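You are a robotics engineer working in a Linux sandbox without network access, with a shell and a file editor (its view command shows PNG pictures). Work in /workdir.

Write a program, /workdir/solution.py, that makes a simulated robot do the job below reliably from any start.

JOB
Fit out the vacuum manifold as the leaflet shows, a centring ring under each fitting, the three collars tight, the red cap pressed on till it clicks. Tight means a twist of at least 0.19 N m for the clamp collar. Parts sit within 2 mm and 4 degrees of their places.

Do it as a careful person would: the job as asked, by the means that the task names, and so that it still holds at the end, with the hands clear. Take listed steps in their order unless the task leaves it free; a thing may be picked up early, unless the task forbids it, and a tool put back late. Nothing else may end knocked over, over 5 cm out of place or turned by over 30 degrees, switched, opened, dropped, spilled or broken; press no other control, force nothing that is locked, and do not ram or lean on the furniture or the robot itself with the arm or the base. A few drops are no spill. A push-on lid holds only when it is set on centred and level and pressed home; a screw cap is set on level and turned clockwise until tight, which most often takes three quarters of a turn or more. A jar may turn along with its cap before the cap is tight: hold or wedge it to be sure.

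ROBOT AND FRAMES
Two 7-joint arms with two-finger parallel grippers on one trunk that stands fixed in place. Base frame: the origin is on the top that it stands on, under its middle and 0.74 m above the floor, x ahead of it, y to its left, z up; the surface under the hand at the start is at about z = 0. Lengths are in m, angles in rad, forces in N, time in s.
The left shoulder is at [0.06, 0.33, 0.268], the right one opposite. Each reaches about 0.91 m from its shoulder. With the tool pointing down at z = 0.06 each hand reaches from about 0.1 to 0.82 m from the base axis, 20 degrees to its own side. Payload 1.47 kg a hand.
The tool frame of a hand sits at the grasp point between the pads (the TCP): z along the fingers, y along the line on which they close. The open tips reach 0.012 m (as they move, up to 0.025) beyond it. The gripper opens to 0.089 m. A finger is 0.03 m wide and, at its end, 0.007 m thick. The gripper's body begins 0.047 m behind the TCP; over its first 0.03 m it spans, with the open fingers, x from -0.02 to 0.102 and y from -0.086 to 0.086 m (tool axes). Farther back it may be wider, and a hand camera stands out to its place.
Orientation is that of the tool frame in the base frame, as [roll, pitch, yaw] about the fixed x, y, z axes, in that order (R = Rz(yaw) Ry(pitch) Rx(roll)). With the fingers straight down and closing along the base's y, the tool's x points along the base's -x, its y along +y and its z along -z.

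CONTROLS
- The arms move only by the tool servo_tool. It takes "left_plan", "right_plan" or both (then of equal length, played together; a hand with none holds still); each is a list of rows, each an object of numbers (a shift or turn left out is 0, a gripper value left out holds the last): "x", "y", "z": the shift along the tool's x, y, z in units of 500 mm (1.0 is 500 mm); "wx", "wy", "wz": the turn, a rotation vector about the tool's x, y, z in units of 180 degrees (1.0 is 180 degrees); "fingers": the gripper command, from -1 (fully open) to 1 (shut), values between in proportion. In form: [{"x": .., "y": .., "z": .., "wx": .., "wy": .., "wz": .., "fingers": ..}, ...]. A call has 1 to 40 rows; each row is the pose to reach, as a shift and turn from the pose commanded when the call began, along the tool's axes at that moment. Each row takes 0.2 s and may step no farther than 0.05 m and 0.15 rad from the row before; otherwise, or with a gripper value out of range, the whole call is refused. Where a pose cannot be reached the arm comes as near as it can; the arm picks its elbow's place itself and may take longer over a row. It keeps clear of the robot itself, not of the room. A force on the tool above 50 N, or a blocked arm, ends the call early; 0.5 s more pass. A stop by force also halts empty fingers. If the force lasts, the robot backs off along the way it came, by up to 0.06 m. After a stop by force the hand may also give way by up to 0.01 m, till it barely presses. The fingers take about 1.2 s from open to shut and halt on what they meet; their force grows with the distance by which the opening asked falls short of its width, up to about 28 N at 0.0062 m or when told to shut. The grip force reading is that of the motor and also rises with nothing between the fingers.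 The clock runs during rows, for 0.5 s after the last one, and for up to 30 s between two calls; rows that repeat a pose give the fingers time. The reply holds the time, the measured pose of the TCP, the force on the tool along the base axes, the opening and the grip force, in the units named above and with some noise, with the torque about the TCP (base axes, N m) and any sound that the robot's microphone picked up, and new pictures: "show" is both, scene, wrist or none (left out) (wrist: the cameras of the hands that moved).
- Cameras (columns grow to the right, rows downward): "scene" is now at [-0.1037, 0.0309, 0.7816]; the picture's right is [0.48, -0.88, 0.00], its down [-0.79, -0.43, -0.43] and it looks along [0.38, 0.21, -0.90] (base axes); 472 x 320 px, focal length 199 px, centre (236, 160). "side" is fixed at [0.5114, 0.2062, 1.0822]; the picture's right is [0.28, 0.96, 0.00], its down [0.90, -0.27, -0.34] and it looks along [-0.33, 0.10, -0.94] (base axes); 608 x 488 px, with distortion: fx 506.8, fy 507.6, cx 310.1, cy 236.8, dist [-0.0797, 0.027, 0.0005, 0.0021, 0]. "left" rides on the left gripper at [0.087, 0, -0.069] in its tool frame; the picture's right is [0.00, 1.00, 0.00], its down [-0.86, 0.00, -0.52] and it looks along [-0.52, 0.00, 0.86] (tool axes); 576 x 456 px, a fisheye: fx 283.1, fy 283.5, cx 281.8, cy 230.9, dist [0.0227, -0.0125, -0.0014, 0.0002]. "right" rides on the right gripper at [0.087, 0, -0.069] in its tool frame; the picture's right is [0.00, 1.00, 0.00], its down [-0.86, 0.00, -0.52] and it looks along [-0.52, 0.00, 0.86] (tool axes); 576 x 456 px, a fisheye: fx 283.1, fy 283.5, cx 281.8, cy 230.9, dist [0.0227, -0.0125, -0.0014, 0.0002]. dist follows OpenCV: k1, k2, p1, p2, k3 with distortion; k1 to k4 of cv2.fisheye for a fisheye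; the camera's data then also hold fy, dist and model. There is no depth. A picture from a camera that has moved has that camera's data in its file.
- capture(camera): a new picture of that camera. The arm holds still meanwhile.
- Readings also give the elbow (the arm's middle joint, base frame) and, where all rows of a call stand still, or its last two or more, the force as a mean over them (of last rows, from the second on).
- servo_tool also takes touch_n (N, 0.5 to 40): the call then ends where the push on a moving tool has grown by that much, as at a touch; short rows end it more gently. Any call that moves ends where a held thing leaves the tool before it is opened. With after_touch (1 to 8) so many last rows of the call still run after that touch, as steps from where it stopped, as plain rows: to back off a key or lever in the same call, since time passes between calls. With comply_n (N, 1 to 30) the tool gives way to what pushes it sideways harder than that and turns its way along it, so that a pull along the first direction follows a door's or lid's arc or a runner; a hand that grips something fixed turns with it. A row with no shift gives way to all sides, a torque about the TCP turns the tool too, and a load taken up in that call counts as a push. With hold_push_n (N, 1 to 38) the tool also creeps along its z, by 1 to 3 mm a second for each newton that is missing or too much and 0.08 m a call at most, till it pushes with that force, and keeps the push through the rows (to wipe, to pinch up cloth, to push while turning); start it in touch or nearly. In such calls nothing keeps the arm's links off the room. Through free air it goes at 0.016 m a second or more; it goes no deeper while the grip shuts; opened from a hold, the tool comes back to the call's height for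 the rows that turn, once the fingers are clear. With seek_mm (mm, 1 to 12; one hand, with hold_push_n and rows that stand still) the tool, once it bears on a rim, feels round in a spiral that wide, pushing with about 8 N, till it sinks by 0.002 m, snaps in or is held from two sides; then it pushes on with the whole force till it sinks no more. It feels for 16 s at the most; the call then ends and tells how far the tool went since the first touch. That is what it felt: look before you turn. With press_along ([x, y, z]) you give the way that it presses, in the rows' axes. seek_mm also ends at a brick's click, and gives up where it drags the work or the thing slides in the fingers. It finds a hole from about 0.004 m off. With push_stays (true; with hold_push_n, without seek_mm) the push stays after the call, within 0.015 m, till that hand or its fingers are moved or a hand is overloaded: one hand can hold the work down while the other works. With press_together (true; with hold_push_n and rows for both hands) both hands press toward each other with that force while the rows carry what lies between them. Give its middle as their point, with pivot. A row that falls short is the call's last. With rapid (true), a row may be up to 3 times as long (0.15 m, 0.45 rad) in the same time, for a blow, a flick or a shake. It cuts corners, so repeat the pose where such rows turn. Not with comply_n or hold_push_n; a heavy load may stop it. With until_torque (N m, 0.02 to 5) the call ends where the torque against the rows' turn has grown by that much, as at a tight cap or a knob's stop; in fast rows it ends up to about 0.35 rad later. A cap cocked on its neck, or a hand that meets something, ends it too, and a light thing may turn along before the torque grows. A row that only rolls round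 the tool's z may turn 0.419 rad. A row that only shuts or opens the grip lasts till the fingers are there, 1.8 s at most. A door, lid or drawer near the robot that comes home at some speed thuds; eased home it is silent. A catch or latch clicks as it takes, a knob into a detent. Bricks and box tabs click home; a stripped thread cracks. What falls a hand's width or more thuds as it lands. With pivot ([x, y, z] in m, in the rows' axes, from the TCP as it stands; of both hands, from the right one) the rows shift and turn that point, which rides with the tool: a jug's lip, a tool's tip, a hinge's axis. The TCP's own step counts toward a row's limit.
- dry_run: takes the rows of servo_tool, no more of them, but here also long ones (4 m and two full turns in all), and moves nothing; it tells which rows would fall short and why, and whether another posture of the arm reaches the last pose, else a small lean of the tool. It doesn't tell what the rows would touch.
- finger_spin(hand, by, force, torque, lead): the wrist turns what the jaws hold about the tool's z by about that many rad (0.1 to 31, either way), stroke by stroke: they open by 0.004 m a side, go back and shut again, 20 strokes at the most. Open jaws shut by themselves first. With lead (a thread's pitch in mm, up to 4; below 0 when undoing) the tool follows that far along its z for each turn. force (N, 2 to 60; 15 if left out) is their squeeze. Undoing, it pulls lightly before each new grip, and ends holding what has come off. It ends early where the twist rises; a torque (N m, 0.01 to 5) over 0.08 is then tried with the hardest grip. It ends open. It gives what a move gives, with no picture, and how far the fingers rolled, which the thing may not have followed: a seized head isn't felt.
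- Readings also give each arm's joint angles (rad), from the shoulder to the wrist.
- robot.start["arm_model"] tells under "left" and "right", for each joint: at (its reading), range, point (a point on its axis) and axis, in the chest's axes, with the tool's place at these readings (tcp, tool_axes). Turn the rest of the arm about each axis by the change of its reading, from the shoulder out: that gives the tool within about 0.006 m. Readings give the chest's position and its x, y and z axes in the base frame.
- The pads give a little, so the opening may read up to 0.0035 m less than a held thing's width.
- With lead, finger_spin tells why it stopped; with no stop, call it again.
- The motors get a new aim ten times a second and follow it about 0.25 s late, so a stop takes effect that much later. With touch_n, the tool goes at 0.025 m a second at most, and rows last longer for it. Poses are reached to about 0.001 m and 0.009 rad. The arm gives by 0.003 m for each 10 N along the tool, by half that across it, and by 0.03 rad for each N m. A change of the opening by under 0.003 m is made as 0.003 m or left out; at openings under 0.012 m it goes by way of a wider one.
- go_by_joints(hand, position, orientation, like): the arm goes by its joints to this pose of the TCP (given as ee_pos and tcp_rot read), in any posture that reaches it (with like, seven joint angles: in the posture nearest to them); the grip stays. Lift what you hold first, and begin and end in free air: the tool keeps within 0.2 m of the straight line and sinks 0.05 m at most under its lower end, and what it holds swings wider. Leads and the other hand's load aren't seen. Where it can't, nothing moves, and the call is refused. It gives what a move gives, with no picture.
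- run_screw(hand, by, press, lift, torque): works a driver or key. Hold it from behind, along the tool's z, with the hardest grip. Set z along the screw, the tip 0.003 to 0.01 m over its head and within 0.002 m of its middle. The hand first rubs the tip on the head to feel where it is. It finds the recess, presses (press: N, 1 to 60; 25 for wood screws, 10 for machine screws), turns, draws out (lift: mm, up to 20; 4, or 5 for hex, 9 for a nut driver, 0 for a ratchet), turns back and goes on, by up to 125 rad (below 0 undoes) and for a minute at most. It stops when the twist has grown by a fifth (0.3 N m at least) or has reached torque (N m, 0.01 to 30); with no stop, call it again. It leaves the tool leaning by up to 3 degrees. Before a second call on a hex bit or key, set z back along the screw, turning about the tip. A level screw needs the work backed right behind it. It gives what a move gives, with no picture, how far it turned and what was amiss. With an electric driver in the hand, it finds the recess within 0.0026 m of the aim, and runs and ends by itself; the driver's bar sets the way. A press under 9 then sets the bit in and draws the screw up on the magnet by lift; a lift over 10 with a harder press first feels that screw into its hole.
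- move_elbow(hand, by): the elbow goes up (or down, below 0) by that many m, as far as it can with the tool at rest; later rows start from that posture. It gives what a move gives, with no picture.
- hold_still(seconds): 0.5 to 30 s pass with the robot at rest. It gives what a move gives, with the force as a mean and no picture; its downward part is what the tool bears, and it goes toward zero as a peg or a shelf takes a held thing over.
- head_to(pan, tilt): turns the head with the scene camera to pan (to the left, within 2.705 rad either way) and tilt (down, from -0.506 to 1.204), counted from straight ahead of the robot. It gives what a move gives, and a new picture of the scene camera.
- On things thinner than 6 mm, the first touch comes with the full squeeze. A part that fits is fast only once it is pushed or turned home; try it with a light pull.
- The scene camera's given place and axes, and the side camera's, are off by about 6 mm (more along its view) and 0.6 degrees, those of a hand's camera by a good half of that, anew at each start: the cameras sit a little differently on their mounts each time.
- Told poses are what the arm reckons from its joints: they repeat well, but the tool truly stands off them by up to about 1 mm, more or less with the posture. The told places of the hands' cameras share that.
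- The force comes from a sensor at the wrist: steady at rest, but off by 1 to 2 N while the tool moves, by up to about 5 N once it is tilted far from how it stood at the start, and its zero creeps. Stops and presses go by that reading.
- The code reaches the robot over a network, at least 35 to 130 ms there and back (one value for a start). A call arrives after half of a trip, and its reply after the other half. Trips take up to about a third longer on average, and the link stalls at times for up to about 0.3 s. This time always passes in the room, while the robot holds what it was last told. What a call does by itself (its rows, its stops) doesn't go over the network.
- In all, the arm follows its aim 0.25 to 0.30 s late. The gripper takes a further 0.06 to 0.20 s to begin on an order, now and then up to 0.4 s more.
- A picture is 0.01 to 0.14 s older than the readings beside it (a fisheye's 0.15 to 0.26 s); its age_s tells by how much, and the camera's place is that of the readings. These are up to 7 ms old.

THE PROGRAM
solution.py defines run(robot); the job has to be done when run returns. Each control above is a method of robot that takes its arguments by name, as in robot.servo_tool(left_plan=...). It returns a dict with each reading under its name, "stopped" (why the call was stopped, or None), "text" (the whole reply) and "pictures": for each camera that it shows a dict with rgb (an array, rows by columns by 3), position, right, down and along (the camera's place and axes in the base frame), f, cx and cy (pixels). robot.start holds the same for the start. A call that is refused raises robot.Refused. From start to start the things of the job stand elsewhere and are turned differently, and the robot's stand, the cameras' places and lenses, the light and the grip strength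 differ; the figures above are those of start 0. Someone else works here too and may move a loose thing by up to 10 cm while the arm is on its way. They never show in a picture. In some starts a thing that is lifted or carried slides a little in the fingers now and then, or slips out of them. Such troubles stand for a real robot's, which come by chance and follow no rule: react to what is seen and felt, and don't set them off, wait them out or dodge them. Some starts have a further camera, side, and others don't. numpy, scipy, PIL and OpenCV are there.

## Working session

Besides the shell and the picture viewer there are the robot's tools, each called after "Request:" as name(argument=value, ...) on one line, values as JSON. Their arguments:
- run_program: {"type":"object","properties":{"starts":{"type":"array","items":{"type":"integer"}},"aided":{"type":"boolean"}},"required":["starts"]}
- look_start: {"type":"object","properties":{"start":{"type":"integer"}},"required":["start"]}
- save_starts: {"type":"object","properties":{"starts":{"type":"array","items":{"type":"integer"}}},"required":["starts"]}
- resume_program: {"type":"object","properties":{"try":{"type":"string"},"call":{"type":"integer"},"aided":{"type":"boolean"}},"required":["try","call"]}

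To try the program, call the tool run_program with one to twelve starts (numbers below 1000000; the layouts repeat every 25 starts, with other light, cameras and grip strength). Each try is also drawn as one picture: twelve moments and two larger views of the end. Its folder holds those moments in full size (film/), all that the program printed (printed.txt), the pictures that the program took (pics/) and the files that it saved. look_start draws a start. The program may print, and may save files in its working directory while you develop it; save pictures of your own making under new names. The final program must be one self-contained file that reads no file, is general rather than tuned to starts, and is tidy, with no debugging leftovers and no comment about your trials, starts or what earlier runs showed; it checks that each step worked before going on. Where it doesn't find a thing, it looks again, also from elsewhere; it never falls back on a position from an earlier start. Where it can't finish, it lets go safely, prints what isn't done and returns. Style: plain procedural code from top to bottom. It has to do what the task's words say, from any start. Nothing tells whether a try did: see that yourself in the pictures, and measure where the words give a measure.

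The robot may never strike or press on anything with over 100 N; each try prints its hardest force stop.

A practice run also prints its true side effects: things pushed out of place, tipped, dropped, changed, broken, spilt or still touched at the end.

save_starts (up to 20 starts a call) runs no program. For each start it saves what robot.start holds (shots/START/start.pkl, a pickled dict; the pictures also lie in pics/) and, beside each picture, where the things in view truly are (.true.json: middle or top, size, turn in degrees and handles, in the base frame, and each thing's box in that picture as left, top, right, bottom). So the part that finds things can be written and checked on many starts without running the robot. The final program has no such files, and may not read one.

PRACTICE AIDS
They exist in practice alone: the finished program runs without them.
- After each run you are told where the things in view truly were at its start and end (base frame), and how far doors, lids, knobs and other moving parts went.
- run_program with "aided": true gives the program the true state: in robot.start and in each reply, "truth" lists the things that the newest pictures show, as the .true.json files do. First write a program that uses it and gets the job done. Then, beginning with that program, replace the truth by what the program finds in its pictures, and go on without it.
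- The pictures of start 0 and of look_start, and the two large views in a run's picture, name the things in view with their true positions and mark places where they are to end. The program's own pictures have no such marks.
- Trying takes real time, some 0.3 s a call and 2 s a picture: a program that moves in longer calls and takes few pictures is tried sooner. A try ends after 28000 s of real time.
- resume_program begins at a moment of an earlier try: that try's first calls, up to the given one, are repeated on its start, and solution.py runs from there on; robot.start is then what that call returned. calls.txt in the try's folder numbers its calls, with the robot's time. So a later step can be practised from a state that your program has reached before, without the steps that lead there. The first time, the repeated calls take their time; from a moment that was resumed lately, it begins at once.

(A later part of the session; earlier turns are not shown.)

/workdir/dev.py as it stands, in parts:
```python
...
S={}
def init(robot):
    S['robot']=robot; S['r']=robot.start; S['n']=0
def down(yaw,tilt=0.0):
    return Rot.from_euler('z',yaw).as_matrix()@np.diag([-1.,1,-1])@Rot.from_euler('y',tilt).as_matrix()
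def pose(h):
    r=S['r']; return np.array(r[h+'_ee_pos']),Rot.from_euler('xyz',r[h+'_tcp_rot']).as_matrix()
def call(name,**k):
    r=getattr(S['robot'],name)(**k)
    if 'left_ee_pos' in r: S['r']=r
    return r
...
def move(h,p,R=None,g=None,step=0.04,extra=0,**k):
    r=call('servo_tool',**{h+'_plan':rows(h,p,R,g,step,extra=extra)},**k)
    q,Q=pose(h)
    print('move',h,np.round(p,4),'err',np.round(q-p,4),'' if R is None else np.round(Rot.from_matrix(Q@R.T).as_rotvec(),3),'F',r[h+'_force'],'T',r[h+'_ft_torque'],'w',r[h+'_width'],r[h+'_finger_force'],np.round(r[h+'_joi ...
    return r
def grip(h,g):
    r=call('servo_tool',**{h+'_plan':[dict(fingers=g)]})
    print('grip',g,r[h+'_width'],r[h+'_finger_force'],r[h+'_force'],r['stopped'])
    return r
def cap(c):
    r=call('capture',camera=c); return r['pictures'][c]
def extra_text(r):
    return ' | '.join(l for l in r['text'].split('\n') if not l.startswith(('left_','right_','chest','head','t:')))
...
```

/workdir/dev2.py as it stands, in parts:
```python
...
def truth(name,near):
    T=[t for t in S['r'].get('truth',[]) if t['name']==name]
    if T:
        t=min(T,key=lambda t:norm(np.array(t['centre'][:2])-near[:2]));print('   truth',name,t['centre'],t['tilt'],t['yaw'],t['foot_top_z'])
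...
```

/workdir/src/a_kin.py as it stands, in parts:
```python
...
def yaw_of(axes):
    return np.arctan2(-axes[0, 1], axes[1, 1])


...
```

```bash
cd /workdir && cat dev.py dev2.py solution.py cam.py lay.py mont.py
```

```text
import numpy as np, os, pickle, time
from scipy.spatial.transform import Rotation as Rot
S={}
def init(robot):
    S['robot']=robot; S['r']=robot.start; S['n']=0
def down(yaw,tilt=0.0):
    return Rot.from_euler('z',yaw).as_matrix()@np.diag([-1.,1,-1])@Rot.from_euler('y',tilt).as_matrix()
def pose(h):
    r=S['r']; return np.array(r[h+'_ee_pos']),Rot.from_euler('xyz',r[h+'_tcp_rot']).as_matrix()
def call(name,**k):
    r=getattr(S['robot'],name)(**k)
    if 'left_ee_pos' in r: S['r']=r
    return r
def rows(h,p,R=None,g=None,step=0.04,astep=0.13,extra=0):
    p0,R0=pose(h)
    if R is None:R=R0
    d=R0.T@(np.array(p)-p0); w=Rot.from_matrix(R0.T@R).as_rotvec()
    n=int(max(1,np.ceil(np.linalg.norm(d)/step),np.ceil(np.linalg.norm(w)/astep)))
    out=[]
    for k in list(range(1,n+1))+[n]*extra:
        a=d*k/n/0.5;b=w*k/n/np.pi
        row=dict(x=a[0],y=a[1],z=a[2],wx=b[0],wy=b[1],wz=b[2])
        if g is not None: row['fingers']=g
        out.append({k:float(v) for k,v in row.items()})
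    return out
def move(h,p,R=None,g=None,step=0.04,extra=0,**k):
    r=call('servo_tool',**{h+'_plan':rows(h,p,R,g,step,extra=extra)},**k)
    q,Q=pose(h)
    print('move',h,np.round(p,4),'err',np.round(q-p,4),'' if R is None else np.round(Rot.from_matrix(Q@R.T).as_rotvec(),3),'F',r[h+'_force'],'T',r[h+'_ft_torque'],'w',r[h+'_width'],r[h+'_finger_force'],np.round(r[h+'_joint angles'],2).tolist(),r['stopped'])
    return r
def grip(h,g):
    r=call('servo_tool',**{h+'_plan':[dict(fingers=g)]})
    print('grip',g,r[h+'_width'],r[h+'_finger_force'],r[h+'_force'],r['stopped'])
    return r
def cap(c):
    r=call('capture',camera=c); return r['pictures'][c]
def extra_text(r):
    return ' | '.join(l for l in r['text'].split('\n') if not l.startswith(('left_','right_','chest','head','t:')))
def aim(target,dist,yaw,tx=0.,ty=0.):
    """tool pose whose camera looks at target from dist"""
    R=down(yaw)@Rot.from_euler('yx',[ty,tx]).as_matrix()
    return np.array(target)-R@(np.array([0.087,0,-0.069])+dist*np.array([-0.45,0,0.89])),R
import sys
sys.path.insert(0,'/workdir');sys.path.insert(0,'/workdir/src')
from dev import *
from a_kin import *
np.set_printoptions(precision=4,suppress=True,linewidth=200)
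def box(c,yaw,sx,sy,top):
    u=np.array([np.cos(yaw),np.sin(yaw),0]);v=np.array([-u[1],u[0],0]);c=np.array([c[0],c[1],0])
    return np.array([[*u,u@c+sx/2],[*-u,-u@c+sx/2],[*v,v@c+sy/2],[*-v,-v@c+sy/2],[0,0,1,top]])
PORTS=np.array([[0.3122,0.2382,0.075],[0.2487,0.1746,0.075],[0.1851,0.1111,0.075]])
def room8(h):
    o=OTHER[h];c,r,_=body_balls(o,S['r'][o+'_joint angles'],0.0888)
    return {'posts':[(p[0],p[1],0.022,S.get('top',0.075)) for p in PORTS],'capsules':[],'solids':[box([0.614,-0.029],np.radians(-134),0.44,0.21,0.275),np.array([[-.707,.707,0,-0.54]])],'other arm':(c[0],r)}
def goto(h,p,R,w=0.0888):
    p=np.array(p,float);room=room8(h);q0=np.array(S['r'][h+'_joint angles'])
    Q=postures(h,p,R);c=clearance(h,Q,room,w)
    cost=awkwardness(Q)+0.03*norm(Q-q0)**2+30*np.maximum(0,0.03-c)+100*(c<0);q=Q[cost.argmin()]
    if c.max()<0: print('skip',p,c.max()); return False
    t=time.time();path=joint_path(h,q0,q,room,w,None)
    print('goto',h,p,'clear %.3f'%c[cost.argmin()],len(path),'plan %.1f'%(time.time()-t))
    for q in path:
        a,A=frames(h,q)[7];t=S['r']['t']
        r=call('go_by_joints',hand=h,position=a.tolist(),orientation=Rotation.from_matrix(A).as_euler('xyz').tolist(),like=q.tolist())
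        b,B=pose(h)
        print('    q',q.round(2),'dq',(r[h+'_joint angles']-q).round(2),'err',b-a,to_rotvec(B@A.T).round(3),'dt %.1f'%(r['t']-t),r['stopped'],extra_text(r))
def gw(w): return float(np.clip(1-2*w/0.0888,-1,1))
def settle(h,p,R):
    for _ in range(3):
        q,Q=pose(h)
        if norm(q-p)<0.0003 and norm(to_rotvec(Q@R.T))<0.003: break
        call('servo_tool',**{h+'_plan':rows(h,p,R,extra=1)})
        q,Q=pose(h);print('   settle',(q-p),to_rotvec(Q@R.T).round(3))
def truth(name,near):
    T=[t for t in S['r'].get('truth',[]) if t['name']==name]
    if T:
        t=min(T,key=lambda t:norm(np.array(t['centre'][:2])-near[:2]));print('   truth',name,t['centre'],t['tilt'],t['yaw'],t['foot_top_z'])
def pick(h,xy,tipz,w,yaw,hover=0.06):
    z=tipz+tip_reach(w);R=down(yaw);p=np.array([*xy,z])
    grip(h,gw(min(0.0888,w+0.024)))
    goto(h,p+[0,0,hover],R);call('hold_still',seconds=0.5);cap(h)
    move(h,p,R,step=0.02);settle(h,p,R);grip(h,1);call('hold_still',seconds=0.5);cap(h)
    move(h,p+[0,0,0.1],R,step=0.02,extra=1);cap(h)
def lower(h,xy,z0,z1,yaw,touch=3):
    R=down(yaw);p=np.array([*xy,z0]);move(h,p,R,step=0.02);settle(h,p,R);cap(h)
    r=move(h,[*xy,z1],R,step=0.003,touch_n=touch);print('  at',pose(h)[0]);cap(h)
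import sys,os
sys.path.insert(0,'/workdir')
from dev2 import *
def show(h,r,tag=''):
    import re
    p,R=pose(h);print(tag,r['t'],p,'yaw %.3f'%yaw_of(R),'F',r[h+'_force'],'T',r[h+'_ft_torque'],r[h+'_width'],r[h+'_finger_force'],re.sub(r'\w+ joints allow[^|]*','',extra_text(r))[:110])
def tr(h,name,xy):
    r=call('capture',camera=h);S['r']['truth']=r['truth'];truth(name,xy)
def run(robot):
    init(robot);S['top']=0.13
    P=np.array([[0.3140,0.2385],[0.2503,0.1749],[0.1866,0.1111]])
    h='left';yaw=-2.36
    move(h,[*P[2],0.2],None)
    pick(h,np.array((0.262,0.04))+[0.001,0],0.006,0.021,yaw,0.15)
    z=0.006+tip_reach(0.021);k=2
    move(h,[0.263,0.04,z+0.18],down(yaw))
    goto(h,[*P[k],z+0.18],down(yaw));cap(h)
    lower(h,P[k],z+0.14,z+0.105,yaw)
    p,R=pose(h)
    for i in range(12):
        r=call('servo_tool',left_plan=[dict(z=0.002/0.5)]*3);show(h,r,'press')
        if r['left_force'][2]>25 or 'click' in r['text']:break
    tr(h,'dust cap',P[k])
    grip(h,gw(0.04));move(h,[*P[k],0.2],down(yaw));tr(h,'dust cap',P[k])
    goto(h,[0.3,0.45,0.25],down(0))
    h='right';yaw=0.8;k=0;P=np.array([[0.3127,0.2383],[0.2487,0.1746]])
    pick(h,np.array((0.289,-0.146)),0.015,0.054,0,0.1)
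    z=0.015+tip_reach(0.054)
    move(h,[0.289,-0.146,z+0.2],down(0))
    goto(h,[*P[k],z+0.2],down(yaw));cap(h)
    lower(h,P[k],z+0.155,z+0.11,yaw)
    r=move(h,[*P[k],z+0.066],down(yaw),step=0.003,touch_n=4);show(h,r,'touch');tr(h,'gauge head',P[k]);truth('clamp collar',P[k])
    zt=pose(h)[0][2];turned=0
    for s in range(14):
        a=yaw_of(pose(h)[1])
        r=call('servo_tool',right_plan=[dict(wz=0.2*j/np.pi,z=0.2*j*0.00037/0.5) for j in range(1,11)],until_torque=0.12);show(h,r,'turn')
        turned+=wrap(a-yaw_of(pose(h)[1]));print(turned)
        if r['stopped']:break
        grip(h,gw(0.062))
        r=move(h,[*P[k],max(zt-turned*0.00037,0.1035)],down(yaw));show(h,r,'back')
        r=grip(h,1)
    tr(h,'clamp collar',P[k])
    for i in range(14):
        r=call('servo_tool',right_plan=[dict(wz=0.03/np.pi)]*3);show(h,r,'step')
        if abs(r['right_ft_torque'][2])>0.7: break
    tr(h,'clamp collar',P[k]);truth('gauge head',P[k])
    grip(h,gw(0.062));move(h,[*P[k],0.22],None);tr(h,'clamp collar',P[k])
import numpy as np, cv2, json, pickle
def load(path):
    d=json.load(open(path.replace('.png','.json')))
    d['rgb']=cv2.imread(path)[:,:,::-1].copy()
    return d
def axes(p):
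    R=np.array([p['right'],p['down'],p['along']],float).T
    u,_,vt=np.linalg.svd(R); return u@vt
def project(p,X):
    X=np.asarray(X,float)
    c=(X-np.asarray(p['position']))@axes(p)
    x,y,z=c[...,0],c[...,1],c[...,2]
    fy=p.get('fy',p['f']); m=p.get('model')
    if m=='fisheye':
        r=np.hypot(x,y)+1e-12; th=np.arctan2(r,z); k=p['dist']; t2=th*th
        s=th*(1+t2*(k[0]+t2*(k[1]+t2*(k[2]+t2*k[3]))))/r
        a,b=x*s,y*s
    else:
        z=np.maximum(z,1e-3); a,b=x/z,y/z
        if m=='radial':
            k=p['dist']; r2=a*a+b*b; s=1+r2*(k[0]+r2*(k[1]+r2*k[4]))
            a,b=a*s+2*k[2]*a*b+k[3]*(r2+2*a*a), b*s+k[2]*(r2+2*b*b)+2*k[3]*a*b
    return np.stack([p['f']*a+p['cx'],fy*b+p['cy']],-1)
def ortho(p,x0,x1,y0,y1,z,res):
    xs=np.arange(x1,x0,-res); ys=np.arange(y1,y0,-res)
    X,Y=np.meshgrid(xs,ys,indexing='ij')
    uv=project(p,np.stack([X,Y,np.full_like(X,z)],-1)).astype(np.float32)
    return cv2.remap(p['rgb'],uv[...,0],uv[...,1],cv2.INTER_CUBIC)
from scipy.spatial.transform import Rotation as Rot
from scipy.ndimage import map_coordinates, gaussian_filter
from scipy.optimize import least_squares
def rays(p,uv):
    uv=np.asarray(uv,float)
    a=(uv[...,0]-p['cx'])/p['f']; b=(uv[...,1]-p['cy'])/p.get('fy',p['f'])
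    if p.get('model')=='fisheye':
        d=np.hypot(a,b)+1e-12; th=d.copy(); k=p['dist']
        for _ in range(6):
            t2=th*th; th=d/(1+t2*(k[0]+t2*(k[1]+t2*(k[2]+t2*k[3]))))
        c=np.stack([a/d*np.sin(th),b/d*np.sin(th),np.cos(th)],-1)
    else: c=np.stack([a,b,np.ones_like(a)],-1)
    return c@axes(p).T
def onplane(p,uv,z):
    d=rays(p,uv); o=np.asarray(p['position']); return o+d*((z-o[2])/d[...,2])[...,None]
def corrected(p,c):
    R=axes(p); q=dict(p); q['position']=np.asarray(p['position'])+R@c[:3]
    R2=R@Rot.from_rotvec(c[3:6]).as_matrix(); q['right'],q['down'],q['along']=R2.T
    return q
def circ(c,r,n=72):
    a=np.arange(n)*2*np.pi/n
    return np.array(c)+r*np.stack([np.cos(a),np.sin(a),0*a],-1)
def edges(p,g,c,r,sign,w=0.002,n=60,m=21,thr=2):
    a=np.arange(n)*2*np.pi/n; u=np.stack([np.cos(a),np.sin(a),0*a],-1)
    t=np.linspace(-w,w,m)
    uv=project(p,np.array(c)+u[:,None]*(r+t)[None,:,None])
    v=map_coordinates(g,[uv[...,1],uv[...,0]],order=3,mode='nearest',prefilter=False)
    d=np.gradient(v,axis=1); d=d*sign if sign else abs(d)
    k=d[:,1:-1].argmax(1)+1; i=np.arange(n)
    y0,y1,y2=d[i,k-1],d[i,k],d[i,k+1]
    off=np.clip(0.5*(y0-y2)/(y0-2*y1+y2-1e-9),-1,1)
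    P=project(p,np.array(c)+u*(r+t[k]+off*(t[1]-t[0]))[:,None])
    step=np.linalg.norm(uv[:,-1]-uv[:,0],axis=-1)/(m-1)
    H,W=g.shape
    ok=(y1/step>thr)&(y1>=y0)&(y1>=y2)&(P[:,0]>3)&(P[:,1]>3)&(P[:,0]<W-4)&(P[:,1]<H-4)
    return P[ok]
import pickle,json,glob,os
def things(i):
    seen={}
    for f in glob.glob(f'shots/{i}/pics/*.true.json'):
        for t in json.load(open(f))['things']:
            seen[(t['name'],tuple(t['centre']))]=t
    return sorted(seen.values(),key=lambda t:t['name'])
if __name__=='__main__':
  for i in range(25):
    if not os.path.exists(f'shots/{i}/start.pkl'): continue
    s=pickle.load(open(f'shots/{i}/start.pkl','rb'))
    print(i, s['left_ee_pos'], s['right_ee_pos'], list(s['pictures'])[3:], s.get('head pan, tilt'), s['pictures']['scene']['position'])
    if i>8: print('    ',' '.join(f"{t['name'].split()[-1]}({t['centre'][0]:.2f},{t['centre'][1]:.2f}{','+str(int(t['yaw'])) if t['name'] in('leaflet','ring stand') else ''})" for t in things(i)))
import sys, cv2, numpy as np
def mont(files, out, cols=3, scale=1.0, labels=None):
    ims=[cv2.imread(f) if isinstance(f,str) else f for f in files]
    ims=[cv2.resize(i,None,fx=scale,fy=scale,interpolation=cv2.INTER_CUBIC if scale>1 else cv2.INTER_AREA) if scale!=1 else i for i in ims]
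    H=max(i.shape[0] for i in ims); W=max(i.shape[1] for i in ims)
    rows=(len(ims)+cols-1)//cols
    M=np.zeros((rows*H,cols*W,3),np.uint8)
    for k,i in enumerate(ims):
        r,c=divmod(k,cols)
        M[r*H:r*H+i.shape[0],c*W:c*W+i.shape[1]]=i
        l=labels[k] if labels else (files[k][-24:] if isinstance(files[k],str) else str(k))
        cv2.putText(M,str(l),(c*W+3,r*H+14),0,0.45,(0,255,255),1)
    cv2.imwrite(out,M)
if __name__=='__main__':
    mont(sys.argv[4:],sys.argv[1],int(sys.argv[2]),float(sys.argv[3]))
```

```bash
cd /workdir && cat runs/010_start8/printed.txt | cut -c1-260 | head -120; cat runs/010_start8/calls.txt | head -60 | cut -c1-200; ls runs/010_start8 runs/010_start8/pics
```

```text
move left [0.1866 0.1111 0.2   ] err [-0.0001  0.0003  0.0002]  F [0.1, 0.4, 0.7] T [-0.06, 0.01, -0.01] w 0.0656 0.0 [1.36, -0.81, -0.28, 2.76, -0.22, 1.18, -1.62] None
grip -0.013513513513513375 0.0448 0.1 [0.4, 0.5, 0.2] None
goto left [0.263 0.04  0.181] clear 0.051 1 plan 0.0
    q [ 0.77 -0.34  0.18  2.52  0.07  0.96  1.68] dq [-0.05 -0.    0.04 -0.    0.02  0.   -0.01] err [ 0.0006  0.0002 -0.0001] [ 0.003 -0.     0.002] dt 4.5 None 
move left [0.263 0.04  0.031] err [-0.0008 -0.0007 -0.0002] [-0.002  0.003  0.   ] F [0.0, 0.3, 0.1] T [-0.04, 0.0, -0.01] w 0.0448 0.0 [0.69, 0.05, 0.27, 2.67, -0.03, 0.42, 1.76] None
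   settle [0. 0. 0.] [-0.004  0.002  0.   ]
   settle [-0.0001 -0.0002  0.    ] [ 0.006 -0.007  0.   ]
   settle [0.0002 0.     0.0012] [-0.004  0.002  0.   ]
grip 1 0.0208 28.1 [0.1, -0.2, -0.1] None
move left [0.263 0.04  0.131] err [ 0.0003  0.0003 -0.0003] [ 0.003 -0.    -0.002] F [0.0, -0.3, 0.1] T [0.05, 0.01, -0.01] w 0.0208 28.2 [0.69, -0.25, 0.27, 2.6, 0.09, 0.79, 1.67] None
move left [0.263 0.04  0.211] err [-0.0003 -0.0002  0.0002] [ 0.003 -0.    -0.002] F [-0.2, 0.3, -0.5] T [-0.04, -0.02, -0.01] w 0.0208 27.7 [0.73, -0.38, 0.21, 2.46, 0.09, 1.06, 1.67] None
goto left [0.1866 0.1111 0.211 ] clear 0.073 1 plan 0.0
    q [ 0.89 -0.79  0.13  2.73  0.1   1.2   1.73] dq [-0.01  0.    0.01 -0.    0.    0.01 -0.01] err [0.0001 0.0007 0.    ] [0.003 0.003 0.   ] dt 1.5 None 
move left [0.1866 0.1111 0.171 ] err [ 0.0003 -0.0008  0.0005] [-0.005  0.    -0.002] F [-0.1, -0.2, -0.4] T [0.03, -0.01, 0.0] w 0.0208 27.7 [0.88, -0.75, 0.16, 2.83, 0.13, 1.06, 1.72] None
   settle [ 0.0002  0.0003 -0.0008] [ 0.004  0.001 -0.002]
   settle [0.     0.0001 0.0003] [ 0.004  0.001 -0.002]
   settle [-0.001   0.      0.0003] [-0.005  0.    -0.002]
move left [0.1866 0.1111 0.136 ] err [ 0.0001 -0.0007  0.0114] [-0.004 -0.004  0.004] F [-0.2, -0.1, 0.5] T [0.04, -0.01, 0.0] w 0.0208 27.9 [0.88, -0.71, 0.18, 2.88, 0.14, 0.97, 1.72] stopped in row 10 (left hand): the force on the tool changed by as much as 
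  at [0.1867 0.1104 0.1474]
press 372.2 [0.1868 0.1102 0.1473] yaw -2.356 F [-1.2, 1.7, 4.6] T [0.07, 0.01, 0.0] 0.0208 27.9 
press 373.5 [0.1869 0.1101 0.1473] yaw -2.356 F [-2.1, 2.9, 8.8] T [0.05, 0.08, -0.01] 0.0208 28.1 
press 374.7 [0.187  0.1101 0.1472] yaw -2.356 F [-2.8, 4.4, 13.4] T [0.1, 0.17, -0.01] 0.0208 27.7 
press 376.0 [0.1873 0.1101 0.1472] yaw -2.356 F [-4.1, 5.8, 17.9] T [0.18, 0.13, 0.0] 0.0208 27.8 
press 377.3 [0.1874 0.1098 0.1456] yaw -2.356 F [-4.7, 6.4, 19.4] T [0.2, 0.2, 0.0] 0.0208 27.6 
press 378.5 [0.1873 0.1099 0.1437] yaw -2.356 F [-5.3, 6.9, 19.2] T [0.15, 0.15, 0.0] 0.0208 27.3 
press 379.8 [0.187  0.1097 0.1415] yaw -2.356 F [-5.3, 6.7, 18.9] T [0.17, 0.17, 0.0] 0.0208 28.0 
press 381.0 [0.1868 0.1095 0.1395] yaw -2.356 F [-5.6, 6.8, 19.5] T [0.16, 0.12, 0.0] 0.0208 28.1 
press 382.3 [0.1867 0.1092 0.1377] yaw -2.356 F [-5.3, 6.4, 19.0] T [0.15, 0.14, 0.0] 0.0208 28.1 
press 383.5 [0.1867 0.1092 0.1366] yaw -2.356 F [-6.1, 8.3, 21.7] T [0.13, 0.16, 0.0] 0.0208 27.8 
press 384.8 [0.1868 0.1093 0.1337] yaw -2.356 F [-6.4, 8.7, 21.7] T [0.13, 0.14, 0.0] 0.0205 28.2 
press 386.1 [0.187  0.1094 0.1323] yaw -2.358 F [-8.8, 5.5, 21.6] T [0.13, 0.15, 0.0] 0.0205 28.1 
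   truth dust cap [0.187, 0.11, 0.127] 0 74.0 [0.115, 0.138]
grip 0.09909909909909909 0.0405 0.1 [-0.1, 0.0, 0.0] None
move left [0.1866 0.1111 0.2   ] err [ 0.0001  0.0008 -0.0092] [ 0.    -0.003  0.003] F [0.3, 0.0, 0.4] T [0.01, 0.05, -0.01] w 0.0405 0.1 [0.86, -0.78, 0.18, 2.78, 0.13, 1.13, 1.71] None
   truth dust cap [0.187, 0.11, 0.127] 0 74.0 [0.115, 0.138]
goto left [0.3  0.45 0.25] clear 0.119 1 plan 0.0
    q [-0.59 -0.74  0.1   2.6   0.07  1.28  2.61] dq [-0.02  0.    0.01 -0.    0.01  0.   -0.01] err [-0.0002  0.0006  0.0005] [-0.004 -0.002  0.001] dt 2.8 None 
grip -0.7567567567567566 0.078 0.0 [-0.3, 0.0, 0.1] None
goto right [ 0.289  -0.146   0.1369] clear 0.034 1 plan 0.0
    q [ 0.68 -0.49 -0.01  2.78 -0.    0.85 -2.46] dq [ 0.01  0.   -0.01 -0.   -0.01  0.    0.01] err [-0.     -0.0003  0.0003] [-0.007 -0.002  0.002] dt 1.7 None 
move right [ 0.289  -0.146   0.0369] err [ 0.0002  0.     -0.0005] [0.002 0.003 0.002] F [-0.3, 0.1, 0.4] T [-0.02, -0.03, 0.0] w 0.078 0.0 [0.71, -0.15, -0.04, 2.87, -0.0, 0.42, -2.47] None
   settle [-0.0001 -0.0003  0.0006] [0.004 0.002 0.002]
   settle [ 0.      0.0001 -0.0001] [-0.006  0.    -0.008]
   settle [-0.0001 -0.0001 -0.0002] [ 0.006 -0.007  0.002]
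grip 1 0.0532 27.2 [-0.2, -0.1, 0.2] None
move right [ 0.289  -0.146   0.1369] err [0.0002 0.     0.0005] [-0.004  0.005  0.002] F [-0.5, 0.0, -0.6] T [-0.01, -0.06, -0.01] w 0.0532 26.7 [0.71, -0.48, -0.03, 2.77, -0.02, 0.86, -2.45] None
move right [ 0.289  -0.146   0.2369] err [-0.0001 -0.0003 -0.0007] [-0.002  0.002  0.002] F [-0.5, 0.0, -0.5] T [-0.01, -0.06, -0.01] w 0.0532 26.5 [0.71, -0.63, -0.03, 2.57, -0.02, 1.2, -2.45] None
goto right [0.3127 0.2383 0.2369] clear 0.043 1 plan 0.0
    q [ 0.85  0.57  0.45  1.28 -0.24  1.34 -2.66] dq [ 0.   -0.   -0.01  0.01  0.   -0.   -0.  ] err [ 0.0001  0.0003 -0.    ] [ 0.003 -0.001 -0.   ] dt 2.5 None 
move right [0.3127 0.2383 0.1919] err [ 0.0009 -0.0009  0.0002] [ 0.001 -0.002 -0.   ] F [-0.4, -0.1, -0.2] T [0.01, -0.03, -0.01] w 0.0532 26.9 [0.84, 0.59, 0.44, 1.39, -0.26, 1.22, -2.64] None
   settle [-0.0011  0.0001 -0.0004] [ 0.001 -0.002 -0.   ]
   settle [-0.0001  0.0005  0.0006] [-0.01   0.005 -0.   ]
   settle [-0.0001  0.0002 -0.0006] [ 0.001 -0.002 -0.   ]
move right [0.3127 0.2383 0.1469] err [0.     0.     0.0002] [-0.001 -0.001 -0.   ] F [-0.5, -0.2, -0.7] T [0.03, -0.07, -0.02] w 0.0532 27.0 [0.83, 0.63, 0.43, 1.45, -0.28, 1.12, -2.63] None
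  at [0.3127 0.2383 0.1471]
move right [0.3127 0.2383 0.1029] err [ 0.0004 -0.0002  0.0074] [ 0.008  0.001 -0.002] F [-0.2, 0.1, 0.2] T [-0.05, -0.04, -0.03] w 0.0524 24.5 [0.83, 0.67, 0.43, 1.51, -0.3, 1.03, -2.62] stopped in row 14 (right hand): the force on the tool changed by as much
touch 422.5 [0.3131 0.2381 0.1103] yaw 0.798 F [-0.2, 0.1, 0.2] T [-0.05, -0.04, -0.03] 0.0524 24.5 | stopped in row 14 (right hand): the force on the tool changed by as much as was asked; the commanded pose no
   truth gauge head [0.313, 0.238, 0.113] 0 -156.0 [0.078, 0.147]
   truth clamp collar [0.313, 0.238, 0.084] 0 179.0 [0.073, 0.095]
turn 425.7 [0.3129 0.2381 0.1094] yaw -1.194 F [-0.6, -0.3, 0.0] T [-0.01, -0.08, -0.02] 0.0524 24.5 
1.9912214560954942
grip -0.39639639639639634 0.0616 0.0 [-0.6, 0.0, 0.0] None
move right [0.3127 0.2383 0.1096] err [0.0001 0.0002 0.0003] [0.003 0.003 0.002] F [-0.3, 0.1, -0.2] T [-0.02, -0.03, -0.02] w 0.0616 0.0 [0.82, 0.68, 0.44, 1.5, -0.31, 1.03, -2.61] None
back 430.8 [0.3128 0.2385 0.1099] yaw 0.802 F [-0.3, 0.1, -0.2] T [-0.02, -0.03, -0.02] 0.0616 0.0 
grip 1 0.0532 27.4 [-0.3, 0.1, 0.0] None
turn 436.6 [0.3129 0.2383 0.1091] yaw -1.206 F [-0.6, -0.1, -0.1] T [0.01, -0.06, 0.0] 0.0532 27.0 
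3.99640994858283
grip -0.39639639639639634 0.0624 0.0 [-0.6, -0.1, -0.2] None
move right [0.3127 0.2383 0.1088] err [ 0.0002  0.0005 -0.0001] [0.004 0.001 0.002] F [-0.4, 0.2, 0.2] T [-0.02, -0.04, -0.01] w 0.0624 0.0 [0.82, 0.68, 0.44, 1.5, -0.32, 1.03, -2.61] None
back 441.6 [0.3129 0.2388 0.1087] yaw 0.802 F [-0.4, 0.2, 0.2] T [-0.02, -0.04, -0.01] 0.0624 0.0 
grip 1 0.0537 27.5 [1.9, 1.6, 0.0] None
turn 446.2 [0.3127 0.2382 0.108 ] yaw -1.201 F [1.9, -1.0, 0.4] T [-0.04, -0.03, 0.02] 0.0537 27.2 
5.996598441070166
grip -0.39639639639639634 0.0621 0.1 [-0.3, 0.2, 0.0] None
move right [0.3127 0.2383 0.1081] err [ 0.0008 -0.0003  0.    ] [ 0.002  0.005 -0.   ] F [-0.3, -0.2, -0.1] T [0.03, -0.04, -0.02] w 0.0621 0.0 [0.81, 0.68, 0.45, 1.5, -0.32, 1.04, -2.61] None
back 451.3 [0.3135 0.238  0.1081] yaw 0.800 F [-0.3, -0.2, -0.1] T [0.03, -0.04, -0.02] 0.0621 0.0 
grip 1 0.054 27.5 [-0.7, 0.1, 0.1] None
turn 456.7 [0.3127 0.2386 0.1084] yaw -1.200 F [-0.1, 0.5, 0.9] T [0.02, -0.01, -0.02] 0.054 27.8 
7.995782562943224
grip -0.39639639639639634 0.0621 0.1 [-0.2, -0.1, -0.2] None
move right [0.3127 0.2383 0.1073] err [-0.0004  0.0003  0.0001] [0.005 0.003 0.007] F [-0.1, 0.2, -0.1] T [-0.01, -0.01, -0.02] w 0.0621 0.1 [0.82, 0.68, 0.43, 1.5, -0.31, 1.03, -2.62] None
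back 462.0 [0.3123 0.2386 0.1074] yaw 0.807 F [-0.1, 0.2, -0.1] T [-0.01, -0.01, -0.02] 0.0621 0.1 
grip 1 0.0537 27.1 [-0.4, -0.4, 0.2] None
turn 467.0 [0.3129 0.2384 0.1067] yaw -1.199 F [0.0, 0.3, -0.4] T [-0.01, -0.01, 0.03] 0.0537 27.2 
9.996986203949621
grip -0.39639639639639634 0.0621 0.1 [-0.2, 0.0, -0.3] None
move right [0.3127 0.2383 0.1066] err [-0.0005 -0.0005 -0.0004] [-0.001 -0.001  0.002] F [-0.4, -0.2, -0.1] T [0.0, -0.04, -0.01] w 0.0621 0.1 [0.82, 0.68, 0.44, 1.5, -0.32, 1.03, -2.6] None
back 472.7 [0.3122 0.2378 0.1062] yaw 0.802 F [-0.4, -0.2, -0.1] T [0.0, -0.04, -0.01] 0.0621 0.1 
grip 1 0.0529 27.5 [-0.3, 0.0, 0.2] None
turn 478.1 [0.3128 0.2383 0.1057] yaw -1.203 F [1.7, 1.9, 0.0] T [-0.03, -0.02, 0.03] 0.0524 26.2 
12.002171511129209
grip -0.39639639639639634 0.0621 0.1 [-0.3, 0.0, -0.1] None
move right [0.3127 0.2383 0.1059] err [-0.0003  0.     -0.0001] [ 0.001 -0.003 -0.002] F [-0.3, 0.0, -0.1] T [-0.01, -0.04, -0.01] w 0.0621 0.1 [0.82, 0.68, 0.44, 1.5, -0.33, 1.03, -2.6] None
back 483.2 [0.3124 0.2383 0.1058] yaw 0.798 F [-0.3, 0.0, -0.1] T [-0.01, -0.04, -0.01] 0.0621 0.1 
grip 1 0.0529 27.6 [-0.4, 0.0, 0.0] None
turn 487.9 [0.3127 0.2384 0.1052] yaw -1.205 F [-0.2, 0.0, -0.1] T [0.01, 0.01, -0.03] 0.0529 26.4 
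14.004362818342127
grip -0.39639639639639634 0.0621 0.1 [-0.2, -0.2, -0.2] None
move right [0.3127 0.2383 0.1051] err [ 0.0002  0.0002 -0.    ] [ 0.001 -0.002  0.005] F [-0.5, 0.0, -0.1] T [-0.01, -0.06, -0.01] w 0.0621 0.2 [0.81, 0.69, 0.45, 1.5, -0.33, 1.03, -2.6] None
back 493.1 [0.3129 0.2385 0.1051] yaw 0.805 F [-0.5, 0.0, -0.1] T [-0.01, -0.06, -0.01] 0.0621 0.2 
grip 1 0.0537 26.8 [-0.3, 0.0, 0.0] None
turn 497.6 [0.313  0.238  0.1046] yaw -1.201 F [0.1, 1.0, -0.3] T [-0.09, 0.14, -0.02] 0.0537 27.1 
16.00954456960687
grip -0.39639639639639634 0.0629 0.0 [-0.6, 0.1, -0.1] None
move right [0.3127 0.2383 0.1044] err [ 0.0002 -0.0004  0.0003] [ 0.005 -0.002  0.007] F [-0.5, 0.6, -0.4] T [-0.1, -0.07, -0.01] w 0.0629 0.0 [0.81, 0.68, 0.45, 1.51, -0.33, 1.02, -2.6] None
back 502.7 [0.3129 0.2379 0.1047] yaw 0.807 F [-0.5, 0.6, -0.4] T [-0.1, -0.07, -0.01] 0.0629 0.0 
grip 1 0.054 26.8 [-0.7, -2.9, 1.1] None
turn 507.1 [0.3127 0.2386 0.1039] yaw -1.198 F [0.0, 0.5, 0.0] T [-0.03, 0.0, -0.03] 0.054 26.5 
18.01373069148589
grip -0.39639639639639634 0.0621 0.1 [-0.3, 0.2, -0.1] None
move right [0.3127 0.2383 0.1036] err [-0.0004 -0.0007 -0.0001] [-0.    -0.005  0.003] F [-0.3, 0.0, -0.2] T [-0.02, -0.04, -0.01] w 0.0621 0.1 [0.83, 0.68, 0.42, 1.51, -0.31, 1.02, -2.61] None
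back 512.3 [0.3123 0.2376 0.1035] yaw 0.803 F [-0.3, 0.0, -0.2] T [-0.02, -0.04, -0.01] 0.0621 0.1 
grip 1 0.0537 27.1 [-0.5, 0.2, 0.1] None
turn 515.5 [0.3119 0.2379 0.1032] yaw 0.238 F [-1.2, -0.5, 0.3] T [0.04, -0.06, -0.15] 0.0537 26.6 | stopped in row 5 (right hand): the torque grew by the amount asked; the commanded pose is now the measured o
18.576716283939454
   truth clamp collar [0.313, 0.238, 0.078] 0 -162.0 [0.067, 0.089]
step 516.9 [0.3118 0.2379 0.1032] yaw 0.217 F [-0.6, 0.3, 0.1] T [-0.06, -0.06, 0.17] 0.0537 27.3 
step 518.2 [0.3118 0.238  0.1032] yaw 0.186 F [-0.4, 0.2, -0.2] T [-0.03, -0.04, 0.18] 0.0537 26.9 
step 519.4 [0.3118 0.238  0.1032] yaw 0.158 F [-0.4, -0.1, 0.0] T [-0.02, -0.07, 0.21] 0.0537 27.3 
step 520.7 [0.3118 0.238  0.1032] yaw 0.129 F [-0.1, 0.0, 0.2] T [-0.02, -0.05, 0.22] 0.0537 26.9 
1 2.3 s go_by_joints
2 3.7 s servo_tool
3 6.7 s go_by_joints
4 7.8 s hold_still
5 8.0 s capture
6 9.2 s servo_tool
7 10.3 s servo_tool
8 11.3 s servo_tool
9 12.4 s servo_tool
10 13.8 s servo_tool
11 14.9 s hold_still
12 15.1 s capture
13 16.9 s servo_tool
14 17.1 s capture
15 18.4 s go_by_joints
16 18.5 s capture
17 19.8 s servo_tool
18 20.8 s servo_tool
19 21.9 s servo_tool
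20 22.9 s servo_tool
21 23.1 s capture
22 24.6 s servo_tool
23 24.8 s capture
24 26.0 s servo_tool
25 26.2 s capture
26 27.4 s servo_tool
27 27.5 s capture
28 28.6 s servo_tool
29 30.1 s go_by_joints
30 31.2 s hold_still
31 31.3 s capture
32 32.8 s servo_tool
33 33.9 s servo_tool
34 34.9 s servo_tool
35 36.0 s servo_tool
36 37.9 s servo_tool
37 39.0 s hold_still
38 39.2 s capture
39 41.0 s servo_tool
40 41.2 s capture
41 43.1 s go_by_joints
42 43.2 s capture
43 44.5 s servo_tool
44 45.5 s servo_tool
45 46.6 s servo_tool
46 47.6 s servo_tool
47 47.8 s capture
48 49.4 s servo_tool
49 49.5 s capture
50 50.7 s servo_tool
51 50.9 s capture
52 52.1 s servo_tool
53 52.2 s capture
54 53.5 s servo_tool
55 56.1 s go_by_joints
56 57.2 s hold_still
57 57.4 s capture
58 59.6 s servo_tool
59 60.7 s servo_tool
60 61.7 s servo_tool
runs/010_start8:
calls.txt
film
film.png
pics
printed.txt
solution.py

runs/010_start8/pics:
281_left.json
281_left.png
286_left.json
286_left.png
293_left.json
293_left.png
296_left.json
296_left.png
299_left.json
299_left.png
304_left.json
304_left.png
306_left.json
306_left.png
320_left.json
320_left.png
323_left.json
323_left.png
328_right.json
328_right.png
336_right.json
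336_right.png
338_right.json
338_right.png
341_right.json
341_right.png
346_right.json
346_right.png
348_right.json
348_right.png
351_right.json
351_right.png
392_right.json
392_right.png
408_right.json
408_right.png
411_right.json
411_right.png
```

View /workdir/start0/pics/000_side.png

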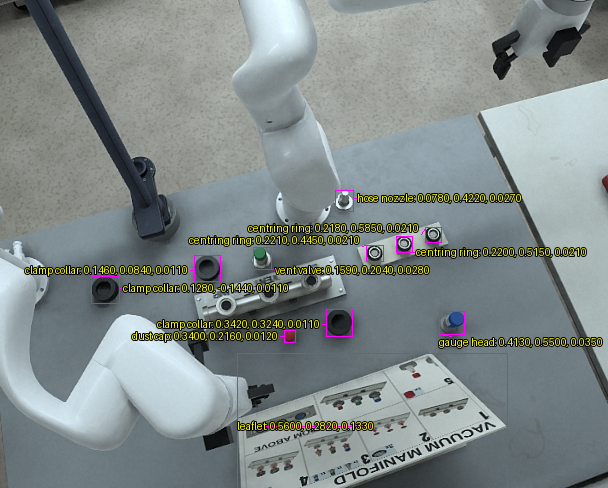

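```bash
cd /workdir && ls v | head -80; sed -n 255,330p runs/010_start8/calls.txt | tr '\n' ';'; tail -30 runs/010_start8/printed.txt | cut -c1-220
```

```text
a.png
b.png
255 363.5 s go_by_joints;256 363.6 s capture;257 364.9 s servo_tool;258 365.9 s servo_tool;259 367.0 s servo_tool;260 368.0 s servo_tool;261 368.2 s capture;262 370.8 s servo_tool;263 371.0 s capture;264 372.2 s servo_tool;265 373.5 s servo_tool;266 374.7 s servo_tool;267 376.0 s servo_tool;268 377.3 s servo_tool;269 378.5 s servo_tool;270 379.8 s servo_tool;271 381.0 s servo_tool;272 382.3 s servo_tool;273 383.5 s servo_tool;274 384.8 s servo_tool;275 386.1 s servo_tool;276 386.2 s capture;277 388.3 s servo_tool;278 389.4 s servo_tool;279 389.5 s capture;280 392.2 s go_by_joints;281 393.4 s servo_tool;282 395.1 s go_by_joints;283 396.2 s hold_still;284 396.3 s capture;285 398.2 s servo_tool;286 399.2 s servo_tool;287 400.3 s servo_tool;288 401.4 s servo_tool;289 403.4 s servo_tool;290 404.5 s hold_still;291 404.6 s capture;292 406.6 s servo_tool;293 406.8 s capture;294 408.1 s servo_tool;295 410.6 s go_by_joints;296 410.7 s capture;297 412.0 s servo_tool;298 413.1 s servo_tool;299 414.1 s servo_tool;300 415.2 s servo_tool;301 415.3 s capture;302 419.0 s servo_tool;303 419.1 s capture;304 422.5 s servo_tool;305 422.6 s capture;306 425.7 s servo_tool;307 426.9 s servo_tool;308 430.8 s servo_tool;309 432.8 s servo_tool;310 436.6 s servo_tool;311 437.7 s servo_tool;312 441.6 s servo_tool;313 443.5 s servo_tool;314 446.2 s servo_tool;315 447.4 s servo_tool;316 451.3 s servo_tool;317 453.3 s servo_tool;318 456.7 s servo_tool;319 458.1 s servo_tool;320 462.0 s servo_tool;321 464.0 s servo_tool;322 467.0 s servo_tool;323 468.6 s servo_tool;324 472.7 s servo_tool;325 474.7 s servo_tool;326 478.1 s servo_tool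;327 479.4 s servo_tool;328 483.2 s servo_tool;329 485.2 s servo_tool;330 487.9 s servo_tool;back 502.7 [0.3129 0.2379 0.1047] yaw 0.807 F [-0.5, 0.6, -0.4] T [-0.1, -0.07, -0.01] 0.0629 0.0 
grip 1 0.054 26.8 [-0.7, -2.9, 1.1] None
turn 507.1 [0.3127 0.2386 0.1039] yaw -1.198 F [0.0, 0.5, 0.0] T [-0.03, 0.0, -0.03] 0.054 26.5 
18.01373069148589
grip -0.39639639639639634 0.0621 0.1 [-0.3, 0.2, -0.1] None
move right [0.3127 0.2383 0.1036] err [-0.0004 -0.0007 -0.0001] [-0.    -0.005  0.003] F [-0.3, 0.0, -0.2] T [-0.02, -0.04, -0.01] w 0.0621 0.1 [0.83, 0.68, 0.42, 1.51, -0.31, 1.02, -2.61] None
back 512.3 [0.3123 0.2376 0.1035] yaw 0.803 F [-0.3, 0.0, -0.2] T [-0.02, -0.04, -0.01] 0.0621 0.1 
grip 1 0.0537 27.1 [-0.5, 0.2, 0.1] None
turn 515.5 [0.3119 0.2379 0.1032] yaw 0.238 F [-1.2, -0.5, 0.3] T [0.04, -0.06, -0.15] 0.0537 26.6 | stopped in row 5 (right hand): the torque grew by the amount asked; the commanded pose is now the measured o
18.576716283939454
   truth clamp collar [0.313, 0.238, 0.078] 0 -162.0 [0.067, 0.089]
step 516.9 [0.3118 0.2379 0.1032] yaw 0.217 F [-0.6, 0.3, 0.1] T [-0.06, -0.06, 0.17] 0.0537 27.3 
step 518.2 [0.3118 0.238  0.1032] yaw 0.186 F [-0.4, 0.2, -0.2] T [-0.03, -0.04, 0.18] 0.0537 26.9 
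step 519.4 [0.3118 0.238  0.1032] yaw 0.158 F [-0.4, -0.1, 0.0] T [-0.02, -0.07, 0.21] 0.0537 27.3 
step 520.7 [0.3118 0.238  0.1032] yaw 0.129 F [-0.1, 0.0, 0.2] T [-0.02, -0.05, 0.22] 0.0537 26.9 
step 522.0 [0.3118 0.238  0.1032] yaw 0.096 F [-0.1, -0.2, 0.1] T [0.0, -0.06, 0.24] 0.0537 27.2 
step 523.2 [0.3118 0.2381 0.1032] yaw 0.070 F [-0.1, -0.1, 0.2] T [0.0, -0.05, 0.27] 0.0537 26.7 
step 524.5 [0.3118 0.2381 0.1032] yaw 0.041 F [-0.3, 0.4, 0.1] T [-0.07, -0.04, 0.29] 0.0537 27.1 
step 525.7 [0.3118 0.2381 0.1032] yaw 0.007 F [-0.5, 0.5, 0.0] T [-0.05, -0.02, 0.21] 0.0537 26.4 
step 527.0 [0.312  0.2384 0.1032] yaw -0.025 F [-0.4, 0.3, 0.0] T [-0.05, -0.02, 0.14] 0.0532 25.9 
step 528.2 [0.3119 0.2384 0.1032] yaw -0.056 F [-0.8, 0.2, 0.1] T [-0.02, -0.05, 0.08] 0.0532 24.9 
step 529.5 [0.3118 0.2385 0.1033] yaw -0.093 F [-0.6, -0.3, 0.1] T [0.01, -0.03, 0.02] 0.0529 24.2 
step 530.8 [0.3117 0.2385 0.1033] yaw -0.123 F [-0.6, -0.1, 0.1] T [0.0, -0.03, 0.0] 0.0524 24.1 
step 532.0 [0.3117 0.2386 0.1033] yaw -0.144 F [-2.2, -1.4, 0.7] T [-0.03, -0.02, 0.28] 0.0521 23.3 
step 533.3 [0.3117 0.2386 0.1033] yaw -0.168 F [-0.7, 2.7, -0.2] T [-0.05, -0.03, 0.33] 0.0521 23.6 
   truth clamp collar [0.313, 0.238, 0.078] 0 -175.0 [0.067, 0.089]
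   truth gauge head [0.313, 0.238, 0.113] 0 -156.0 [0.078, 0.147]
grip -0.39639639639639634 0.0616 0.0 [-0.4, 0.0, -0.1] None
move right [0.3127 0.2383 0.22  ] err [-0.0007  0.0002  0.0004]  F [-0.4, -0.2, -0.7] T [0.0, -0.04, -0.01] w 0.0616 0.0 [0.94, 0.56, 0.3, 1.32, -0.17, 1.29, -1.71] None
   truth clamp collar [0.313, 0.238, 0.078] 0 -176.0 [0.067, 0.089]
```

```bash
cd /workdir && cat > solution.py <<'EOF'
import sys,os
sys.path.insert(0,'/workdir')
from dev2 import *
def show(h,r,tag=''):
    import re
    p,R=pose(h);print(tag,r['t'],p,'yaw %.3f'%yaw_of(R),'F',r[h+'_force'],'T',r[h+'_ft_torque'],r[h+'_width'],r[h+'_finger_force'],re.sub(r'\w+ joints allow[^|]*','',extra_text(r))[:210])
def tr(h,name,xy):
    r=call('capture',camera=h);S['r']['truth']=r['truth'];truth(name,xy)
def run(robot):
    init(robot);S['top']=0.13
    P=np.array([[0.3140,0.2385],[0.2503,0.1749],[0.1866,0.1111]])
    h='left';yaw=-2.36;k=2
    print(robot.start.keys())
    grip(h,1)
    move(h,[*P[k],0.172],down(yaw));cap(h)
    r=move(h,[*P[k],0.155],down(yaw),step=0.003,touch_n=3);show(h,r,'touch')
    for i in range(14):
        r=call('servo_tool',left_plan=[dict(z=0.0015/0.5)]*3);show(h,r,'press')
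        if r['left_force'][2]>42 or r['stopped']:break
        if 'click' in r['text']:print(r['text']);print({k:v for k,v in r.items() if k not in('pictures','text','truth')})
    tr(h,'dust cap',P[k])
    move(h,[*P[k],0.2],down(yaw));tr(h,'dust cap',P[k])
    grip(h,-1);cap(h)
EOF
```

```text
(no output)
```

Request:
resume_program(try="010_start8", call=279, aided=true)

```text
start 8: the program ran to its end; ended at 415 s after 23 calls; force stops 0; side effects: none; picture: runs/011_start8/film.png
truly, at the start (base frame, m): centring ring middle [0.49, 0.436, 0.021], turned -140.0 degrees; gauge head middle [0.529, 0.56, 0.035], turned -156.0 degrees; centring ring middle [0.436, 0.391, 0.021], turned -140.0 degrees; vent valve middle [0.232, 0.348, 0.028], turned -115.0 degrees; centring ring middle [0.382, 0.346, 0.021], turned -140.0 degrees; hose nozzle middle [0.478, 0.198, 0.027], turned -158.0 degrees; clamp collar middle [0.289, -0.146, 0.011], turned 128.0 degrees; clamp collar middle [0.215, -0.097, 0.011], turned 42.0 degrees; clamp collar middle [0.371, 0.15, 0.011], turned 24.0 degrees; dust cap middle [0.262, 0.04, 0.012], turned 64.0 degrees; leaflet middle [0.614, -0.029, 0.133], turned -134.0 degrees; ring stand middle [0.436, 0.391, 0.011], turned -140.0 degrees
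truly, at the end (base frame, m): gauge head middle [0.313, 0.238, 0.113], turned -156.0 degrees; centring ring middle [0.25, 0.174, 0.076], turned -135.0 degrees; vent valve middle [0.25, 0.175, 0.106], turned -115.0 degrees; centring ring middle [0.313, 0.238, 0.076], turned -135.0 degrees; hose nozzle middle [0.186, 0.111, 0.105], turned -159.0 degrees; clamp collar middle [0.289, -0.146, 0.011], turned 128.0 degrees; clamp collar middle [0.215, -0.097, 0.011], turned 42.0 degrees; clamp collar middle [0.186, 0.111, 0.078], turned 30.0 degrees; dust cap middle [0.186, 0.111, 0.126], turned 74.0 degrees; ring stand middle [0.436, 0.391, 0.011], turned -140.0 degrees
eft [0.1866 0.1111 0.172 ] err [ 0.     -0.0001 -0.0001] [ 0.004 -0.002  0.002] F [0.0, 0.2, -0.1] T [-0.03, 0.01, 0.0] w 0.0 20.4 [0.86, -0.75, 0.19, 2.82, 0.14, 1.07, 1.71] None
move left [0.1866 0.1111 0.155 ] err [ 0.0001 -0.0006  0.0078] [ 0.002 -0.001  0.002] F [0.5, -0.2, 0.7] T [0.03, 0.08, 0.0] w 0.0 21.8 [0.86, -0.74, 0.2, 2.84, 0.15, 1.03, 1.71] stopped in row 5 (left hand): the force on the tool changed by as much as was asked; the commanded pose now lies on the row's line, as far along as the tool got
touch 393.9 [0.1867 0.1105 0.1628] yaw -2.358 F [0.5, -0.2, 0.7] T [0.03, 0.08, 0.0] 0.0 21.8 | stopped in row 5 (left hand): the force on the tool changed by as much as was asked; the commanded pose now lies on the row's line, as far along as the tool got
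press 395.1 [0.1869 0.1107 0.1627] yaw -2.356 F [-0.2, 0.6, 4.9] T [0.04, 0.05, 0.0] 0.0 22.3 
press 396.4 [0.187  0.1107 0.1627] yaw -2.358 F [-0.8, -0.2, 6.5] T [0.03, 0.05, 0.0] 0.0 21.6 
press 397.6 [0.1872 0.1101 0.1627] yaw -2.358 F [-1.4, 2.0, 9.3] T [0.1, 0.11, 0.0] 0.0 22.1 
press 398.9 [0.1874 0.1094 0.1627] yaw -2.358 F [-2.5, 2.6, 13.1] T [0.11, 0.12, 0.0] 0.0 22.1 
press 400.1 [0.1874 0.1093 0.1626] yaw -2.358 F [-3.5, 3.8, 15.9] T [0.18, 0.14, 0.0] 0.0 21.9 
press 401.4 [0.1874 0.1091 0.1625] yaw -2.358 F [-4.0, 5.4, 20.0] T [0.21, 0.12, -0.01] 0.0 22.2 
press 402.6 [0.1875 0.1091 0.1624] yaw -2.359 F [-4.6, 4.7, 21.6] T [0.2, 0.16, -0.01] 0.0 22.5 
press 403.9 [0.1875 0.1095 0.1615] yaw -2.359 F [-4.9, 5.1, 22.6] T [0.25, 0.11, -0.02] 0.0 22.3 | heard: snap
press 405.1 [0.1873 0.1094 0.1615] yaw -2.358 F [-3.8, 7.1, 25.5] T [0.29, 0.09, 0.0] 0.0 21.8 
press 406.4 [0.1875 0.1093 0.1615] yaw -2.358 F [-7.5, 8.5, 30.6] T [0.39, 0.17, 0.01] 0.0 21.9 
press 407.6 [0.1874 0.1092 0.1614] yaw -2.358 F [-5.8, 10.6, 33.0] T [0.38, 0.12, 0.0] 0.0 22.0 
press 408.9 [0.1875 0.1092 0.1614] yaw -2.359 F [-10.0, 12.1, 37.9] T [0.46, 0.2, 0.01] 0.0 21.4 
press 410.1 [0.1874 0.1091 0.1614] yaw -2.359 F [-7.5, 13.9, 40.0] T [0.48, 0.21, -0.01] 0.0 21.9 
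press 411.4 [0.1875 0.1091 0.1614] yaw -2.359 F [-10.9, 14.7, 42.4] T [0.46, 0.27, 0.0] 0.0 22.2 
   truth dust cap [0.187, 0.109, 0.126] 3 74.0 [0.113, 0.138]
move left [0.1866 0.1111 0.2   ] err [-0.001   0.0021 -0.0199] [-0.001  0.002 -0.007] F [-0.1, -0.1, -0.2] T [0.01, -0.01, -0.01] w 0.0 21.1 [0.85, -0.78, 0.19, 2.81, 0.15, 1.1, 1.69] None
   truth dust cap [0.186, 0.111, 0.126] 0 74.0 [0.114, 0.137]
grip -1 0.0888 0.1 [-0.1, 0.4, -0.2] None
```

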